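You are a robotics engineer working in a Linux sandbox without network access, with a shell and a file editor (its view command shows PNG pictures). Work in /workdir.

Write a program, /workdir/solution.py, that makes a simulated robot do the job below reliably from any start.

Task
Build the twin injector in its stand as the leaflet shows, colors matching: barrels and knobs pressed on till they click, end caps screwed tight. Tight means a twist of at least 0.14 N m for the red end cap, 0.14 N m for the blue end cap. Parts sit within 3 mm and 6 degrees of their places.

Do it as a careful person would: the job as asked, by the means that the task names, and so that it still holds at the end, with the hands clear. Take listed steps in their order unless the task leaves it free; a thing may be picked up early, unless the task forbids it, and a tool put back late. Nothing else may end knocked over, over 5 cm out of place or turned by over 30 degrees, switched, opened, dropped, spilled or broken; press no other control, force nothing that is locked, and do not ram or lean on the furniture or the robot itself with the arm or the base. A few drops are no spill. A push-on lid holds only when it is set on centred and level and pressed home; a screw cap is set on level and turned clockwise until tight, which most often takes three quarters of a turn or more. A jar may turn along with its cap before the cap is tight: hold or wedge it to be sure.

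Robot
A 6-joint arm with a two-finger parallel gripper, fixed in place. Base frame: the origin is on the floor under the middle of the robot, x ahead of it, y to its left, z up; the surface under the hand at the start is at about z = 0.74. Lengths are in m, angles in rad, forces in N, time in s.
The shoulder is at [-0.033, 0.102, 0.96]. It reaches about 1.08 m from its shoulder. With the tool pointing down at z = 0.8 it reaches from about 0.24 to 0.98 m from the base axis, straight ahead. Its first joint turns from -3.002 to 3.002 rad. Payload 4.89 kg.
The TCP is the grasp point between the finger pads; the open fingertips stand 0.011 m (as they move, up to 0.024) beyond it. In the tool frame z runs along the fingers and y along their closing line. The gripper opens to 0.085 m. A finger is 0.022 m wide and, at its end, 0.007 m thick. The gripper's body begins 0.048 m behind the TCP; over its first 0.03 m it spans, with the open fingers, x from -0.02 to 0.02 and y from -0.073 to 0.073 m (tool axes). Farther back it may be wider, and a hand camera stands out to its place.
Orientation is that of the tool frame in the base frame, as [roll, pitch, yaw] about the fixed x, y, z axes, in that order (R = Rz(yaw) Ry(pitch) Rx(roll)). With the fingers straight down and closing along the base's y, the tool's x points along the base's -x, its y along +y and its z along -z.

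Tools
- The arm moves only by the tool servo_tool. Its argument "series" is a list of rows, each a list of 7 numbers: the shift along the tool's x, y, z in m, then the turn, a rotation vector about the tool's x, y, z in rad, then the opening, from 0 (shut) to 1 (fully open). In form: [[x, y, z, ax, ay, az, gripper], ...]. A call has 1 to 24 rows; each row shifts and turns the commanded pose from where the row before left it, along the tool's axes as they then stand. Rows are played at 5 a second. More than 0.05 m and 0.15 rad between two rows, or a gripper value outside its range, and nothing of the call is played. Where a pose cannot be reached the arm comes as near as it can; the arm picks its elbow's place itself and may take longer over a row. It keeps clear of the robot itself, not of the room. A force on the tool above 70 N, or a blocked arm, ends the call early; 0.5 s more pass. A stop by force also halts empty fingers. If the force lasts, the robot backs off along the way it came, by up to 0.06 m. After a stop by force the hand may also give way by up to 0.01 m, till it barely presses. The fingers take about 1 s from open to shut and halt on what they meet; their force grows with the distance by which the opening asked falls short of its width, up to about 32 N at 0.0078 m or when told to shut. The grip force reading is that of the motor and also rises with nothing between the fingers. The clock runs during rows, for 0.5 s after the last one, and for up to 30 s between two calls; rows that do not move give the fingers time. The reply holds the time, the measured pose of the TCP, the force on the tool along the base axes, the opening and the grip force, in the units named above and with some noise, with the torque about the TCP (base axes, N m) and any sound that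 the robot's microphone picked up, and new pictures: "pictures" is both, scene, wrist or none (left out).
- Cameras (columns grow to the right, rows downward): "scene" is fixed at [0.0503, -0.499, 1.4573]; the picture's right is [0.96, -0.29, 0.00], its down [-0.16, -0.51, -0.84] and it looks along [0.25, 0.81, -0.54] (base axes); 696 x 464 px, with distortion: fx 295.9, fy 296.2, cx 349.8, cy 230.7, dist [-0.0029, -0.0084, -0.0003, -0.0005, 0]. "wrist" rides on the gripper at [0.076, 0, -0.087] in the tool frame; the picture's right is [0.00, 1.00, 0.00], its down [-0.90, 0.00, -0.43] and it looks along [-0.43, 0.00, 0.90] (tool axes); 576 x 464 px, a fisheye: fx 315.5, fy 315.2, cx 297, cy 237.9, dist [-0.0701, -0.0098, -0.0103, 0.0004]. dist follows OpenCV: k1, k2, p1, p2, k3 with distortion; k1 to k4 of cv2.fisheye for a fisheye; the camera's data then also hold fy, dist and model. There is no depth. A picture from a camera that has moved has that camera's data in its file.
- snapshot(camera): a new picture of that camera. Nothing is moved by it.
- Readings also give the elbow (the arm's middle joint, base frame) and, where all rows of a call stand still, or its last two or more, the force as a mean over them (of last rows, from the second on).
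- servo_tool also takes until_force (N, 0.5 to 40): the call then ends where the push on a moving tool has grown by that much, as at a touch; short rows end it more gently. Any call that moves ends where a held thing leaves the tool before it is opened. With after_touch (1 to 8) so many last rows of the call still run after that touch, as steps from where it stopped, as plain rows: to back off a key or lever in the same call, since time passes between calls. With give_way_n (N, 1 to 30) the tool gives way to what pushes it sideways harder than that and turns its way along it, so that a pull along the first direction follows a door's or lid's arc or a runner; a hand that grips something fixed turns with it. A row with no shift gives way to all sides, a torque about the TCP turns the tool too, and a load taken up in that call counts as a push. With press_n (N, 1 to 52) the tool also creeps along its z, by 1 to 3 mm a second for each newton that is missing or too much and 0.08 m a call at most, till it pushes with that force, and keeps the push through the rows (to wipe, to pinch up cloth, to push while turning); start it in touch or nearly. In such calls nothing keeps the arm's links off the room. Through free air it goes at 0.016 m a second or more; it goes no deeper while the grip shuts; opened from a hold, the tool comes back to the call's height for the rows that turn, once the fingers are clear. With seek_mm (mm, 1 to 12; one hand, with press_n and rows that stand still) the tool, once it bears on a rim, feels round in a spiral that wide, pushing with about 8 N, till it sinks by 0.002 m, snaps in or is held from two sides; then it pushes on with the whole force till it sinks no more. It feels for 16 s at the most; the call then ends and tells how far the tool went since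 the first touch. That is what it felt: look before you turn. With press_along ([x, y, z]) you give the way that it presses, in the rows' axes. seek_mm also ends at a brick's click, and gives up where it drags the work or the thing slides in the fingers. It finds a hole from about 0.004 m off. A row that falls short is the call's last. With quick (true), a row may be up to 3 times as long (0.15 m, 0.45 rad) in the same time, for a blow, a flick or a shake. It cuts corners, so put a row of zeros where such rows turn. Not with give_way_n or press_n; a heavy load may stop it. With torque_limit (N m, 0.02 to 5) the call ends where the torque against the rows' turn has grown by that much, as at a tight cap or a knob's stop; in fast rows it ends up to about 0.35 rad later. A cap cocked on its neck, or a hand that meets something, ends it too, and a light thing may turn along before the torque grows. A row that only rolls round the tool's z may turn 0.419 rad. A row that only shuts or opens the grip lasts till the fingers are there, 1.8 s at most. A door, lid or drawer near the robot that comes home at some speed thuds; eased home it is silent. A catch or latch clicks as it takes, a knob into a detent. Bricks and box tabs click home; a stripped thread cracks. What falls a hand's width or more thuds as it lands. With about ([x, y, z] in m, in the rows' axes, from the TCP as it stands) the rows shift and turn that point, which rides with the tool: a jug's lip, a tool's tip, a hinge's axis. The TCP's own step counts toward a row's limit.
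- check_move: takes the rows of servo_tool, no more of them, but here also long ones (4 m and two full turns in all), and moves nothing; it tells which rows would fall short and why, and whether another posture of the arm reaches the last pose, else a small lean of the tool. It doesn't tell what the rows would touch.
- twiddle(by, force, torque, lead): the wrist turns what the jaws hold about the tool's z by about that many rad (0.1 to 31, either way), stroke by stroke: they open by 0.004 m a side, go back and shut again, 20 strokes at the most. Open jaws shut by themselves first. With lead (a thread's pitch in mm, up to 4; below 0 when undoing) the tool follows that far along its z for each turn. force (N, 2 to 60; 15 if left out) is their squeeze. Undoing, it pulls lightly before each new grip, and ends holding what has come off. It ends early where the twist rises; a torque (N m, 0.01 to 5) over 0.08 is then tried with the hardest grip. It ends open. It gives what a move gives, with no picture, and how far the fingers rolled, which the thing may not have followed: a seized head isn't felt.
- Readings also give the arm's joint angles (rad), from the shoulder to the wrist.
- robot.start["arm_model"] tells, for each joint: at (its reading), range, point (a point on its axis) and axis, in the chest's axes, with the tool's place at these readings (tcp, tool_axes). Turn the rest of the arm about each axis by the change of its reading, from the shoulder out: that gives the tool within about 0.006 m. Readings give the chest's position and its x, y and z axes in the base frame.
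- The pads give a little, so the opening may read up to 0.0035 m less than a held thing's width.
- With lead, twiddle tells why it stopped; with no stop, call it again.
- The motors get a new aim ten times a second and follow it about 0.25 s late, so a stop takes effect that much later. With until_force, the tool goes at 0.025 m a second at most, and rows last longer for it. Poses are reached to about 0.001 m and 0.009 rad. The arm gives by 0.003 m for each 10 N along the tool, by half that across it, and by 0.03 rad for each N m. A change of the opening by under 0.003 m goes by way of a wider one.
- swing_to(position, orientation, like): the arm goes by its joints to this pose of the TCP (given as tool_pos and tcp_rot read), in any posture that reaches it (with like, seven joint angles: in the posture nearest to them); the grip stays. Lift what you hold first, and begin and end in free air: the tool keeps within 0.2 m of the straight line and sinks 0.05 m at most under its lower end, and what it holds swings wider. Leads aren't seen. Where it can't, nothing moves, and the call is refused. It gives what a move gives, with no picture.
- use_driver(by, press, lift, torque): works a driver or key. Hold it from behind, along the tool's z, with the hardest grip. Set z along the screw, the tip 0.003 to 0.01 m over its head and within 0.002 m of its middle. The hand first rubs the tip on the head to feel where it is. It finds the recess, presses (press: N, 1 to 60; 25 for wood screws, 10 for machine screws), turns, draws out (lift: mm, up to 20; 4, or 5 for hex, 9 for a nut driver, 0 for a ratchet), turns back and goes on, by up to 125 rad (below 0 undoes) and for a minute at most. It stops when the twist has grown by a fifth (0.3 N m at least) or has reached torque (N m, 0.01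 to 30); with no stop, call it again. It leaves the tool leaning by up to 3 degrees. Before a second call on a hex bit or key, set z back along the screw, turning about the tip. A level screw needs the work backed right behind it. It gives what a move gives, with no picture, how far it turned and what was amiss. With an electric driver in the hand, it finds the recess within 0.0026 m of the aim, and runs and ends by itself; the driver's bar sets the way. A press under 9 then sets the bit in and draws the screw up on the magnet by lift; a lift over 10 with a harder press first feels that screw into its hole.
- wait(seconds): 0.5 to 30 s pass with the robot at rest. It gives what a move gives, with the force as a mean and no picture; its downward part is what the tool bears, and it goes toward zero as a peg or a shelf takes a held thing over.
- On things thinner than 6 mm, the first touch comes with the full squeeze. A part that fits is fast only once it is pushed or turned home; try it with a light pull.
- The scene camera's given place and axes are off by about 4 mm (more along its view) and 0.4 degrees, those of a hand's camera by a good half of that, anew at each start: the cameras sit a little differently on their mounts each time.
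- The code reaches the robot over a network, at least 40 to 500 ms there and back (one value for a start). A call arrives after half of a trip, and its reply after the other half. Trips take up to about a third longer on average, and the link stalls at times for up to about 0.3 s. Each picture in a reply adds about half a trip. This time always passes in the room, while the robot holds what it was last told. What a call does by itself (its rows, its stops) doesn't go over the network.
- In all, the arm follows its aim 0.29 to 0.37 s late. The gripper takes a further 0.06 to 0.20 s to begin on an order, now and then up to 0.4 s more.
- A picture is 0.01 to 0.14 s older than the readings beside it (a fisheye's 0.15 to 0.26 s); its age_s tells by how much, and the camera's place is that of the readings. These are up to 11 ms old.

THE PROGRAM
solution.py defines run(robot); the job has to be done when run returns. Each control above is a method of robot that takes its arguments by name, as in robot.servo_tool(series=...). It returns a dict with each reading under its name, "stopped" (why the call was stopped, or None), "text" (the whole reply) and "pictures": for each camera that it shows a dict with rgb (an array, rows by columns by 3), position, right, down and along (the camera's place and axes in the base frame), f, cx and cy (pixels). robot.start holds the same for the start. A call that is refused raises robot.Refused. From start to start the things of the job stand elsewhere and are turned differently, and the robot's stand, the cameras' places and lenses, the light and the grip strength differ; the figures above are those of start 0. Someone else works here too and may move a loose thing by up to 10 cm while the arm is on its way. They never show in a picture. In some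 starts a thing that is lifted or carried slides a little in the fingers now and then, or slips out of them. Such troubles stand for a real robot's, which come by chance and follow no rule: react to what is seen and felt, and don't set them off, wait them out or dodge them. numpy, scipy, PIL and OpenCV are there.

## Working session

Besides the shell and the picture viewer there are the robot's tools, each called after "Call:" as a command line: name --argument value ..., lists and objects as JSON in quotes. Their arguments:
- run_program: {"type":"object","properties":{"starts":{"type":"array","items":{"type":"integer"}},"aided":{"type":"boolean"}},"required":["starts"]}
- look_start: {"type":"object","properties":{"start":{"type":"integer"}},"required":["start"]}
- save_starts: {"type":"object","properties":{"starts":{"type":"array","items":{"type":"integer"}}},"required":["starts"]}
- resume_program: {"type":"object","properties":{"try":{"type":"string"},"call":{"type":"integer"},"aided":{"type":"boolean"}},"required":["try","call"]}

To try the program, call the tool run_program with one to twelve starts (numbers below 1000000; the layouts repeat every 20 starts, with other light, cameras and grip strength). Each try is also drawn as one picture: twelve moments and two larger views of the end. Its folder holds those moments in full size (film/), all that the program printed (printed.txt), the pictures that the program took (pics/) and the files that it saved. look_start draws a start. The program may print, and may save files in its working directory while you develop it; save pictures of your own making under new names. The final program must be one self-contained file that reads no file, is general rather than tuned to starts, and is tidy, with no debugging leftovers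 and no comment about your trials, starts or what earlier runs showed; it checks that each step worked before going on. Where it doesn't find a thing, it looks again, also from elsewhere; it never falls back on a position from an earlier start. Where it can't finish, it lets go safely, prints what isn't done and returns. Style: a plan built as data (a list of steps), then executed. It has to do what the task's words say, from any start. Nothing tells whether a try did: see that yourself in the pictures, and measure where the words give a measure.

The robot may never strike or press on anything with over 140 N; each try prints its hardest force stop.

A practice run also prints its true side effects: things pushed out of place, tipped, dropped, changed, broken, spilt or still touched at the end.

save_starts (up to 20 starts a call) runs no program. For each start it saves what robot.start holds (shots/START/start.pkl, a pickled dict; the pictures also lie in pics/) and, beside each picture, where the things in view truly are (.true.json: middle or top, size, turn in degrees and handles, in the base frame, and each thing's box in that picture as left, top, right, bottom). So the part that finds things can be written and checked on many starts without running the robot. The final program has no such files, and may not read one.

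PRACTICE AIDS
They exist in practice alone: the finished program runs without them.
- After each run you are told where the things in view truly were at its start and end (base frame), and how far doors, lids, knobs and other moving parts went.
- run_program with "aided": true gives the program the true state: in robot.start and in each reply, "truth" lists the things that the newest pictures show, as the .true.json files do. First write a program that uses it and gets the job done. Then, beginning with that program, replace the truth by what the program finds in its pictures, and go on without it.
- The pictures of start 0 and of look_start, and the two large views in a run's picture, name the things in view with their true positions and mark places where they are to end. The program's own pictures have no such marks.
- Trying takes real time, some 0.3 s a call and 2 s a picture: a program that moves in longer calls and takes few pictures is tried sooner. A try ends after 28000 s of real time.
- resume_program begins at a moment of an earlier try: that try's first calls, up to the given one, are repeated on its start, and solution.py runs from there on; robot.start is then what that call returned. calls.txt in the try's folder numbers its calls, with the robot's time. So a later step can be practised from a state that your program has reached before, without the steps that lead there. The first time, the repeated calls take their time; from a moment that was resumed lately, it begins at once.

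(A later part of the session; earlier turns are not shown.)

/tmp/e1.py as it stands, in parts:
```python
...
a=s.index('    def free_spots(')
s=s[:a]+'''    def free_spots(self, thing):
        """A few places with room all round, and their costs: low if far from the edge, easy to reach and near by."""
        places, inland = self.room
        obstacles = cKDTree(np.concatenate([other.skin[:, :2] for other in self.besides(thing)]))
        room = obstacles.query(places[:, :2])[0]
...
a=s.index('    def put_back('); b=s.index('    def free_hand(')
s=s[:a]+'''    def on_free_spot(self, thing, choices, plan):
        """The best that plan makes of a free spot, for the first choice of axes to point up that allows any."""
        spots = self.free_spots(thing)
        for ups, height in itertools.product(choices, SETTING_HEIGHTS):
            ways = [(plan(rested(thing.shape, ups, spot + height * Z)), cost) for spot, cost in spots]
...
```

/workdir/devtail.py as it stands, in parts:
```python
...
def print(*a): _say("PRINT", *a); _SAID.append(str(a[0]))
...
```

Call:
run_program --starts '[1078,2079,3080,4081,5082,6083,7084,8085,9086,10087]'

```text
start 1078: the program ran to its end; ended at 775 s after 342 calls; force stops 0; side effects: none; picture: runs/030_start1078/film.png
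truly, at the start (base frame, m): injector stand middle [0.766, 0.224, 0.766], turned -128.0 degrees; blending block middle [0.46, 0.326, 0.764], turned -126.0 degrees; plunger middle [0.699, 0.0, 0.817], turned 87.0 degrees; plunger middle [0.596, 0.267, 0.817], turned -12.0 degrees; gold yoke middle [0.788, -0.037, 0.746], turned 25.0 degrees; red barrel middle [0.646, 0.32, 0.799], turned 24.0 degrees; red end cap middle [0.895, 0.058, 0.749], turned -59.0 degrees; push-on knob middle [0.64, 0.157, 0.752], turned 74.0 degrees; blue barrel middle [0.504, 0.224, 0.799], turned 123.0 degrees; blue end cap middle [0.586, 0.423, 0.749], turned -114.0 degrees; push-on knob middle [0.62, 0.076, 0.752], turned -70.0 degrees; barrel board middle [0.396, 0.495, 0.751], turned -45.0 degrees
truly, at the end (base frame, m): injector stand middle [0.766, 0.224, 0.766], turned -129.0 degrees; blending block middle [0.766, 0.224, 0.784], turned -129.0 degrees; plunger middle [0.743, 0.196, 0.891], turned -50.0 degrees; gold yoke middle [0.766, 0.224, 0.955], turned 51.0 degrees; red end cap middle [0.789, 0.252, 0.91], turned -72.0 degrees; push-on knob middle [0.744, 0.196, 0.973], turned 105.0 degrees; blue barrel middle [0.744, 0.196, 0.854], turned 104.0 degrees; blue end cap middle [0.744, 0.196, 0.91], turned -173.0 degrees; push-on knob middle [0.789, 0.252, 0.973], turned -8.0 degrees; leaflet middle [0.942, 0.476, 0.873], turned -40.0 degrees
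blue cap: the part has left the fingers
The injector is built.

start 2079: the program ran to its end; ended at 717 s after 309 calls; force stops 0; side effects: none; picture: runs/030_start2079/film.png
truly, at the start (base frame, m): injector stand middle [0.714, 0.096, 0.766], turned 20.0 degrees; blending block middle [0.549, 0.165, 0.764], turned -96.0 degrees; plunger middle [0.627, -0.028, 0.817], turned -6.0 degrees; plunger middle [0.887, 0.038, 0.817], turned -123.0 degrees; gold yoke middle [0.81, -0.052, 0.746], turned -178.0 degrees; red barrel middle [0.585, 0.534, 0.799], turned 135.0 degrees; red end cap middle [0.892, -0.271, 0.749], turned -117.0 degrees; push-on knob middle [0.567, 0.049, 0.752], turned -176.0 degrees; blue barrel middle [0.641, 0.256, 0.799], turned 130.0 degrees; blue end cap middle [0.949, -0.004, 0.749], turned 7.0 degrees; push-on knob middle [0.742, -0.124, 0.752], turned -64.0 degrees
truly, at the end (base frame, m): injector stand middle [0.714, 0.096, 0.766], turned 20.0 degrees; blending block middle [0.714, 0.096, 0.784], turned 20.0 degrees; gold yoke middle [0.715, 0.096, 0.955], turned -161.0 degrees; red barrel middle [0.681, 0.084, 0.853], turned 65.0 degrees; red end cap middle [0.681, 0.084, 0.91], turned -117.0 degrees; push-on knob middle [0.68, 0.084, 0.973], turned -145.0 degrees; blue barrel middle [0.748, 0.108, 0.854], turned 97.0 degrees; blue end cap middle [0.748, 0.108, 0.91], turned -5.0 degrees; push-on knob middle [0.749, 0.108, 0.973], turned -25.0 degrees; leaflet middle [0.931, 0.276, 0.873], turned -39.0 degrees
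The injector is built.

start 3080: the program ran to its end; ended at 817 s after 337 calls; force stops 0; side effects: none; picture: runs/030_start3080/film.png
truly, at the start (base frame, m): injector stand middle [0.618, 0.187, 0.766], turned 142.0 degrees; blending block middle [0.241, 0.337, 0.765], turned -171.0 degrees; plunger middle [0.846, 0.159, 0.817], turned 102.0 degrees; plunger middle [0.908, 0.054, 0.817], turned 169.0 degrees; gold yoke middle [0.703, 0.027, 0.746], turned 141.0 degrees; red barrel middle [0.608, 0.45, 0.799], turned -167.0 degrees; red end cap middle [0.453, 0.122, 0.749], turned 127.0 degrees; push-on knob middle [0.57, 0.03, 0.752], turned 2.0 degrees; blue barrel middle [0.511, 0.294, 0.799], turned 113.0 degrees; blue end cap middle [0.735, 0.29, 0.749], turned -102.0 degrees; push-on knob middle [0.871, -0.004, 0.752], turned -118.0 degrees; barrel board middle [0.352, 0.377, 0.751], turned -50.0 degrees
truly, at the end (base frame, m): injector stand middle [0.618, 0.187, 0.766], turned 141.0 degrees; blending block middle [0.618, 0.187, 0.784], turned 141.0 degrees; plunger middle [0.59, 0.209, 0.891], turned 161.0 degrees; gold yoke middle [0.619, 0.187, 0.955], turned 142.0 degrees; red end cap middle [0.646, 0.165, 0.91], turned 102.0 degrees; push-on knob middle [0.59, 0.209, 0.973], turned -27.0 degrees; blue barrel middle [0.59, 0.21, 0.854], turned 55.0 degrees; blue end cap middle [0.59, 0.21, 0.91], turned -140.0 degrees; push-on knob middle [0.646, 0.165, 0.973], turned -144.0 degrees; leaflet middle [0.836, 0.44, 0.873], turned -47.0 degrees; barrel board middle [0.352, 0.377, 0.751], turned -50.0 degrees
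The injector is built.

start 4081: the program ran to its end; ended at 736 s after 322 calls; force stops 0; side effects: none; picture: runs/030_start4081/film.png
truly, at the start (base frame, m): injector stand middle [0.627, 0.111, 0.766], turned -180.0 degrees; blending block middle [0.295, 0.288, 0.765], turned -138.0 degrees; plunger middle [0.751, -0.16, 0.817], turned -161.0 degrees; plunger middle [0.618, 0.376, 0.817], turned -146.0 degrees; gold yoke middle [0.898, 0.029, 0.746], turned -9.0 degrees; red barrel middle [0.729, 0.281, 0.799], turned 27.0 degrees; red end cap middle [0.615, -0.089, 0.749], turned 170.0 degrees; push-on knob middle [0.762, -0.027, 0.752], turned 37.0 degrees; blue barrel middle [0.554, 0.443, 0.799], turned -101.0 degrees; blue end cap middle [0.781, -0.224, 0.749], turned 45.0 degrees; push-on knob middle [0.868, -0.142, 0.752], turned -174.0 degrees
truly, at the end (base frame, m): injector stand middle [0.627, 0.111, 0.766], turned -180.0 degrees; blending block middle [0.627, 0.112, 0.784], turned -180.0 degrees; plunger middle [0.59, 0.112, 0.892], turned -167.0 degrees; plunger middle [0.663, 0.112, 0.891], turned 164.0 degrees; gold yoke middle [0.626, 0.112, 0.955], turned 0.0 degrees; red barrel middle [0.663, 0.112, 0.853], turned -13.0 degrees; red end cap middle [0.663, 0.112, 0.91], turned 160.0 degrees; push-on knob middle [0.59, 0.112, 0.973], turned 47.0 degrees; blue barrel middle [0.59, 0.112, 0.854], turned -158.0 degrees; blue end cap middle [0.59, 0.112, 0.91], turned 49.0 degrees; push-on knob middle [0.663, 0.112, 0.973], turned -153.0 degrees; barrel board middle [0.386, 0.362, 0.751], turned -47.0 degrees; leaflet middle [0.818, 0.44, 0.873], turned -44.0 degrees
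The injector is built.

start 5082: the program ran to its end; ended at 1063 s after 382 calls; force stops 0; side effects: none; picture: runs/030_start5082/film.png
truly, at the start (base frame, m): injector stand middle [0.755, 0.086, 0.766], turned -49.0 degrees; blending block middle [0.695, 0.257, 0.764], turned -46.0 degrees; plunger middle [0.912, 0.168, 0.817], turned 108.0 degrees; plunger middle [0.954, 0.008, 0.817], turned 162.0 degrees; gold yoke middle [0.625, 0.067, 0.746], turned 133.0 degrees; red barrel middle [0.853, 0.209, 0.799], turned -107.0 degrees; red end cap middle [0.922, -0.083, 0.749], turned -141.0 degrees; push-on knob middle [0.814, -0.087, 0.752], turned 98.0 degrees; blue barrel middle [0.455, 0.162, 0.799], turned -81.0 degrees; blue end cap middle [1.044, -0.185, 0.749], turned -31.0 degrees; push-on knob middle [0.977, 0.193, 0.752], turned 53.0 degrees; barrel board middle [0.502, 0.318, 0.751], turned -45.0 degrees
truly, at the end (base frame, m): injector stand middle [0.755, 0.086, 0.766], turned -49.0 degrees; blending block middle [0.756, 0.085, 0.784], turned -49.0 degrees; plunger middle [0.779, 0.058, 0.892], turned 130.0 degrees; gold yoke middle [0.755, 0.085, 0.955], turned 132.0 degrees; red barrel middle [0.732, 0.112, 0.853], turned -143.0 degrees; red end cap middle [0.732, 0.112, 0.91], turned -157.0 degrees; push-on knob middle [0.731, 0.112, 0.973], turned 52.0 degrees; blue barrel middle [0.779, 0.058, 0.854], turned -129.0 degrees; blue end cap middle [0.779, 0.058, 0.91], turned -62.0 degrees; push-on knob middle [0.779, 0.058, 0.973], turned -65.0 degrees
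blue barrel: the part has left the fingers
yoke: something near the yoke is not as it was seen
The injector is built.

start 6083: the program ran to its end; ended at 810 s after 343 calls; force stops 0; side effects: none; picture: runs/030_start6083/film.png
truly, at the start (base frame, m): injector stand middle [0.599, 0.222, 0.766], turned -130.0 degrees; blending block middle [0.431, 0.584, 0.765], turned 78.0 degrees; plunger middle [0.638, 0.062, 0.817], turned -62.0 degrees; plunger middle [0.721, -0.152, 0.817], turned -18.0 degrees; gold yoke middle [0.777, -0.042, 0.746], turned 82.0 degrees; red barrel middle [0.732, 0.084, 0.799], turned -108.0 degrees; red end cap middle [0.525, 0.046, 0.749], turned 145.0 degrees; push-on knob middle [0.887, -0.161, 0.752], turned -12.0 degrees; blue barrel middle [0.486, 0.292, 0.799], turned 46.0 degrees; blue end cap middle [0.874, 0.087, 0.749], turned -20.0 degrees; push-on knob middle [0.849, 0.024, 0.752], turned -144.0 degrees; barrel board middle [0.411, 0.418, 0.751], turned -46.0 degrees; leaflet middle [0.837, 0.404, 0.873], turned -52.0 degrees
truly, at the end (base frame, m): injector stand middle [0.599, 0.222, 0.766], turned -130.0 degrees; blending block middle [0.599, 0.222, 0.784], turned -130.0 degrees; plunger middle [0.576, 0.194, 0.891], turned -18.0 degrees; gold yoke middle [0.599, 0.221, 0.955], turned -131.0 degrees; red barrel middle [0.623, 0.249, 0.853], turned -117.0 degrees; red end cap middle [0.623, 0.249, 0.91], turned 138.0 degrees; push-on knob middle [0.623, 0.249, 0.973], turned 63.0 degrees; blue barrel middle [0.576, 0.194, 0.853], turned 35.0 degrees; blue end cap middle [0.576, 0.194, 0.91], turned -70.0 degrees; push-on knob middle [0.576, 0.194, 0.973], turned -85.0 degrees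; leaflet middle [0.837, 0.404, 0.873], turned -52.0 degrees; barrel board middle [0.411, 0.418, 0.751], turned -46.0 degrees
blue barrel: the part has left the fingers
blue barrel: the part has left the fingers
The injector is built.

start 7084: the program ran to its end; ended at 1004 s after 362 calls; force stops 0; side effects: none; picture: runs/030_start7084/film.png
truly, at the start (base frame, m): injector stand middle [0.658, 0.195, 0.766], turned -52.0 degrees; blending block middle [0.592, 0.367, 0.762], turned 122.0 degrees; plunger middle [0.653, 0.345, 0.817], turned 35.0 degrees; plunger middle [0.741, 0.287, 0.817], turned 175.0 degrees; gold yoke middle [0.872, 0.209, 0.746], turned -72.0 degrees; red barrel middle [0.752, 0.074, 0.799], turned -168.0 degrees; red end cap middle [0.52, 0.144, 0.749], turned -32.0 degrees; push-on knob middle [1.047, -0.05, 0.752], turned 26.0 degrees; blue barrel middle [0.515, 0.578, 0.799], turned 113.0 degrees; blue end cap middle [0.673, -0.01, 0.749], turned -64.0 degrees; push-on knob middle [0.882, 0.075, 0.752], turned 26.0 degrees; barrel board middle [0.455, 0.318, 0.751], turned -55.0 degrees
truly, at the end (base frame, m): injector stand middle [0.658, 0.195, 0.766], turned -52.0 degrees; blending block middle [0.659, 0.195, 0.784], turned -52.0 degrees; plunger middle [0.637, 0.224, 0.892], turned -7.0 degrees; plunger middle [0.681, 0.166, 0.892], turned 136.0 degrees; gold yoke middle [0.659, 0.195, 0.955], turned -52.0 degrees; red barrel middle [0.637, 0.223, 0.854], turned 170.0 degrees; red end cap middle [0.637, 0.223, 0.91], turned -53.0 degrees; push-on knob middle [0.681, 0.166, 0.973], turned -17.0 degrees; blue barrel middle [0.681, 0.166, 0.854], turned 21.0 degrees; blue end cap middle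 [0.681, 0.166, 0.91], turned -73.0 degrees; push-on knob middle [0.637, 0.224, 0.973], turned -26.0 degrees; leaflet middle [0.91, 0.396, 0.873], turned -42.0 degrees; barrel board middle [0.455, 0.318, 0.751], turned -55.0 degrees
plunger on the blue side: the part has left the fingers
The injector is built.

start 8085: the program ran to its end; ended at 751 s after 335 calls; force stops 0; side effects: none; picture: runs/030_start8085/film.png
truly, at the start (base frame, m): injector stand middle [0.551, 0.054, 0.766], turned 145.0 degrees; blending block middle [0.489, 0.391, 0.764], turned -27.0 degrees; plunger middle [0.761, 0.107, 0.817], turned -52.0 degrees; plunger middle [0.694, -0.218, 0.817], turned 42.0 degrees; gold yoke middle [0.827, -0.098, 0.746], turned -105.0 degrees; red barrel middle [0.631, 0.139, 0.799], turned 156.0 degrees; red end cap middle [0.728, 0.018, 0.749], turned -101.0 degrees; push-on knob middle [1.002, 0.054, 0.752], turned -96.0 degrees; blue barrel middle [0.693, 0.174, 0.799], turned 51.0 degrees; blue end cap middle [0.603, -0.125, 0.749], turned -137.0 degrees; push-on knob middle [0.681, 0.09, 0.752], turned -38.0 degrees; leaflet middle [0.809, 0.342, 0.873], turned -44.0 degrees; barrel board middle [0.396, 0.283, 0.751], turned -45.0 degrees
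truly, at the end (base frame, m): injector stand middle [0.551, 0.054, 0.766], turned 145.0 degrees; blending block middle [0.551, 0.054, 0.784], turned 145.0 degrees; plunger middle [0.521, 0.075, 0.891], turned -76.0 degrees; plunger middle [0.581, 0.033, 0.891], turned 30.0 degrees; gold yoke middle [0.552, 0.054, 0.955], turned -35.0 degrees; red barrel middle [0.58, 0.033, 0.853], turned 113.0 degrees; red end cap middle [0.58, 0.033, 0.91], turned -133.0 degrees; push-on knob middle [0.581, 0.033, 0.973], turned -132.0 degrees; blue barrel middle [0.522, 0.075, 0.853], turned 26.0 degrees; blue end cap middle [0.521, 0.075, 0.91], turned -132.0 degrees; push-on knob middle [0.521, 0.074, 0.973], turned -73.0 degrees; barrel board middle [0.396, 0.283, 0.751], turned -45.0 degrees; leaflet middle [0.809, 0.342, 0.873], turned -44.0 degrees
yoke: the yoke is not as it was seen
The injector is built.

start 9086: the program ran to its end; ended at 760 s after 308 calls; force stops 0; side effects: none; picture: runs/030_start9086/film.png
truly, at the start (base frame, m): injector stand middle [0.868, 0.026, 0.766], turned -125.0 degrees; blending block middle [0.755, 0.136, 0.764], turned -131.0 degrees; plunger middle [0.662, -0.079, 0.817], turned -62.0 degrees; plunger middle [0.699, -0.14, 0.817], turned -22.0 degrees; gold yoke middle [0.586, -0.192, 0.746], turned 117.0 degrees; red barrel middle [0.796, 0.232, 0.799], turned -50.0 degrees; red end cap middle [0.63, -0.007, 0.749], turned 101.0 degrees; push-on knob middle [0.73, -0.019, 0.752], turned 148.0 degrees; blue barrel middle [0.839, 0.303, 0.799], turned 63.0 degrees; blue end cap middle [0.778, -0.214, 0.749], turned 1.0 degrees; push-on knob middle [0.898, -0.12, 0.752], turned -81.0 degrees
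truly, at the end (base frame, m): injector stand middle [0.868, 0.026, 0.766], turned -125.0 degrees; blending block middle [0.868, 0.026, 0.784], turned -125.0 degrees; plunger middle [0.888, 0.056, 0.891], turned -79.0 degrees; plunger middle [0.847, -0.004, 0.891], turned -40.0 degrees; gold yoke middle [0.867, 0.026, 0.955], turned -124.0 degrees; red barrel middle [0.888, 0.055, 0.854], turned -113.0 degrees; red end cap middle [0.888, 0.055, 0.91], turned 74.0 degrees; push-on knob middle [0.847, -0.004, 0.973], turned -147.0 degrees; blue barrel middle [0.847, -0.004, 0.853], turned 53.0 degrees; blue end cap middle [0.847, -0.004, 0.91], turned 3.0 degrees; push-on knob middle [0.888, 0.056, 0.973], turned -6.0 degrees; leaflet middle [1.0, -0.248, 0.873], turned -135.0 degrees; barrel board middle [0.99, 0.24, 0.751], turned -135.0 degrees
The injector is built.

start 10087: the program ran to its end; ended at 920 s after 349 calls; force stops 0; side effects: none; picture: runs/030_start10087/film.png
truly, at the start (base frame, m): injector stand middle [0.604, 0.393, 0.766], turned -141.0 degrees; blending block middle [0.361, 0.46, 0.766], turned -45.0 degrees; plunger middle [0.673, 0.144, 0.817], turned -8.0 degrees; plunger middle [0.824, -0.091, 0.817], turned -161.0 degrees; gold yoke middle [0.898, -0.013, 0.746], turned 42.0 degrees; red barrel middle [0.302, 0.677, 0.759], turned -132.0 degrees; red end cap middle [0.804, 0.308, 0.749], turned 21.0 degrees; push-on knob middle [0.623, 0.228, 0.752], turned 91.0 degrees; blue barrel middle [0.271, 0.412, 0.799], turned -146.0 degrees; blue end cap middle [0.767, 0.113, 0.749], turned 24.0 degrees; push-on knob middle [0.836, 0.24, 0.752], turned 99.0 degrees
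truly, at the end (base frame, m): injector stand middle [0.604, 0.393, 0.766], turned -141.0 degrees; blending block middle [0.605, 0.393, 0.784], turned -141.0 degrees; plunger middle [0.632, 0.416, 0.891], turned -7.0 degrees; plunger middle [0.577, 0.37, 0.891], turned -142.0 degrees; gold yoke middle [0.605, 0.393, 0.955], turned 40.0 degrees; red barrel middle [0.632, 0.415, 0.853], turned 131.0 degrees; red end cap middle [0.632, 0.415, 0.91], turned 25.0 degrees; push-on knob middle [0.632, 0.416, 0.973], turned 119.0 degrees; blue barrel middle [0.577, 0.37, 0.853], turned 161.0 degrees; blue end cap middle [0.577, 0.37, 0.91], turned 23.0 degrees; push-on knob middle [0.577, 0.37, 0.973], turned 128.0 degrees; barrel board middle [0.396, 0.495, 0.751], turned -45.0 degrees; leaflet middle [0.788, 0.594, 0.873], turned -49.0 degrees
The injector is built.
```

```bash
cd /workdir && head -5 runs/030_start1078/calls.txt | cut -c1-200; for d in runs/030_start*; do echo $d snaps $(grep -c snap $d/calls.txt) cracks $(grep -c crack $d/calls.txt); done; ls runs/030_start1078/film; cmp solution.py runs/030_start1078/solution.py && echo same; rm -f v/*.png; python3 - <<'EOF'
from PIL import Image, ImageDraw
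import glob
O=Image.new('RGB',(5*340,2*400))
for i,d in enumerate(sorted(glob.glob('runs/030_start*'),key=lambda d:int(d.split('start')[1]))):
    f=sorted(glob.glob(d+'/film/*'))
    f=[x for x in f if 'wrist' not in x][-1] if any('wrist' not in x for x in f) else f[-1]
    im=Image.open(f).convert('RGB'); w,h=im.size
    c=im.crop((int(w*.38),int(h*.36),int(w*.38)+int(w*.26),int(h*.36)+int(w*.26*400/340))).resize((340,400),Image.LANCZOS)
    ImageDraw.Draw(c).text((4,4),d.split('_')[1],fill='yellow'); O.paste(c,(i%5*340,i//5*400)); print(f,im.size)
O.save('v/a.png')
EOF
```

```text
1 5.7 s servo_tool
2 9.4 s servo_tool
3 13.3 s servo_tool
4 17.1 s servo_tool
5 20.7 s servo_tool
runs/030_start10087 snaps 0 cracks 0
runs/030_start1078 snaps 0 cracks 0
runs/030_start2079 snaps 0 cracks 0
runs/030_start3080 snaps 0 cracks 0
runs/030_start4081 snaps 0 cracks 0
runs/030_start5082 snaps 0 cracks 0
runs/030_start6083 snaps 0 cracks 0
runs/030_start7084 snaps 0 cracks 0
runs/030_start8085 snaps 0 cracks 0
runs/030_start9086 snaps 0 cracks 0
00_0s.png
01_28s.png
02_99s.png
03_132s.png
04_166s.png
05_213s.png
06_267s.png
07_337s.png
08_423s.png
09_525s.png
10_646s.png
11_775s.png
same
runs/030_start1078/film/11_775s.png (640, 400)
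runs/030_start2079/film/11_717s.png (640, 400)
runs/030_start3080/film/11_817s.png (640, 400)
runs/030_start4081/film/11_736s.png (640, 400)
runs/030_start5082/film/11_1063s.png (640, 400)
runs/030_start6083/film/11_810s.png (640, 400)
runs/030_start7084/film/11_1004s.png (640, 400)
runs/030_start8085/film/11_751s.png (640, 400)
runs/030_start9086/film/11_760s.png (640, 400)
runs/030_start10087/film/11_920s.png (640, 400)
```

View /workdir/v/a.png

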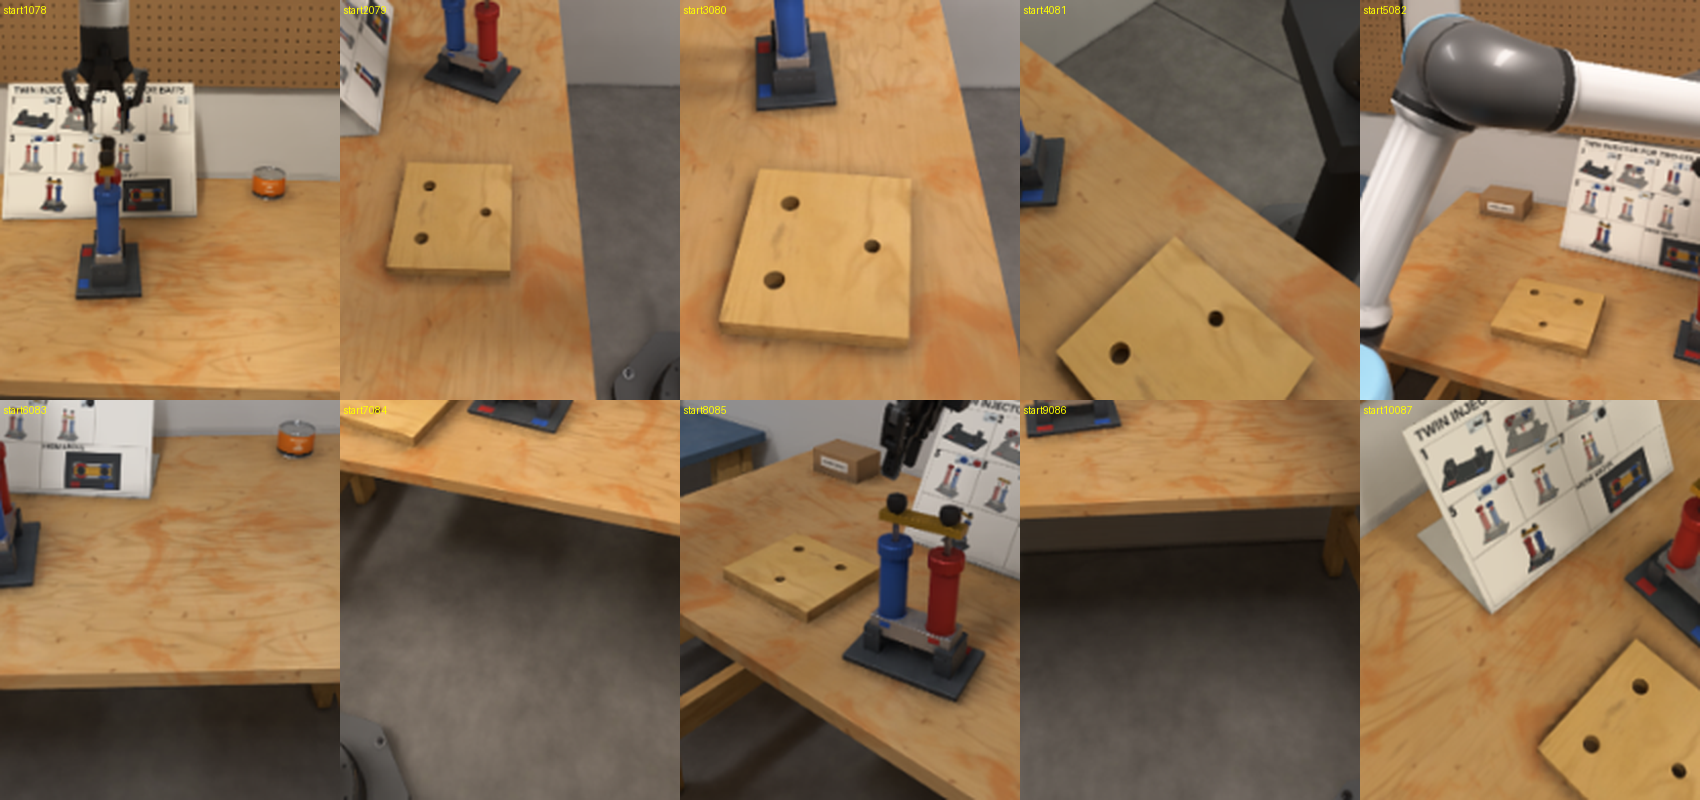

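```bash
cd /workdir && rm -f v/*.png; python3 - <<'EOF'
from PIL import Image, ImageDraw
import glob
O=Image.new('RGB',(3*640,4*400))
for i,d in enumerate(sorted(glob.glob('runs/030_start*'),key=lambda d:int(d.split('start')[1]))):
    c=Image.open(sorted(glob.glob(d+'/film/*'))[-1]).convert('RGB')
    ImageDraw.Draw(c).text((4,4),d.split('_')[1],fill='yellow'); O.paste(c,(i%3*640,i//3*400))
O.save('v/b.png')
EOF
```

```text
(no output)
```

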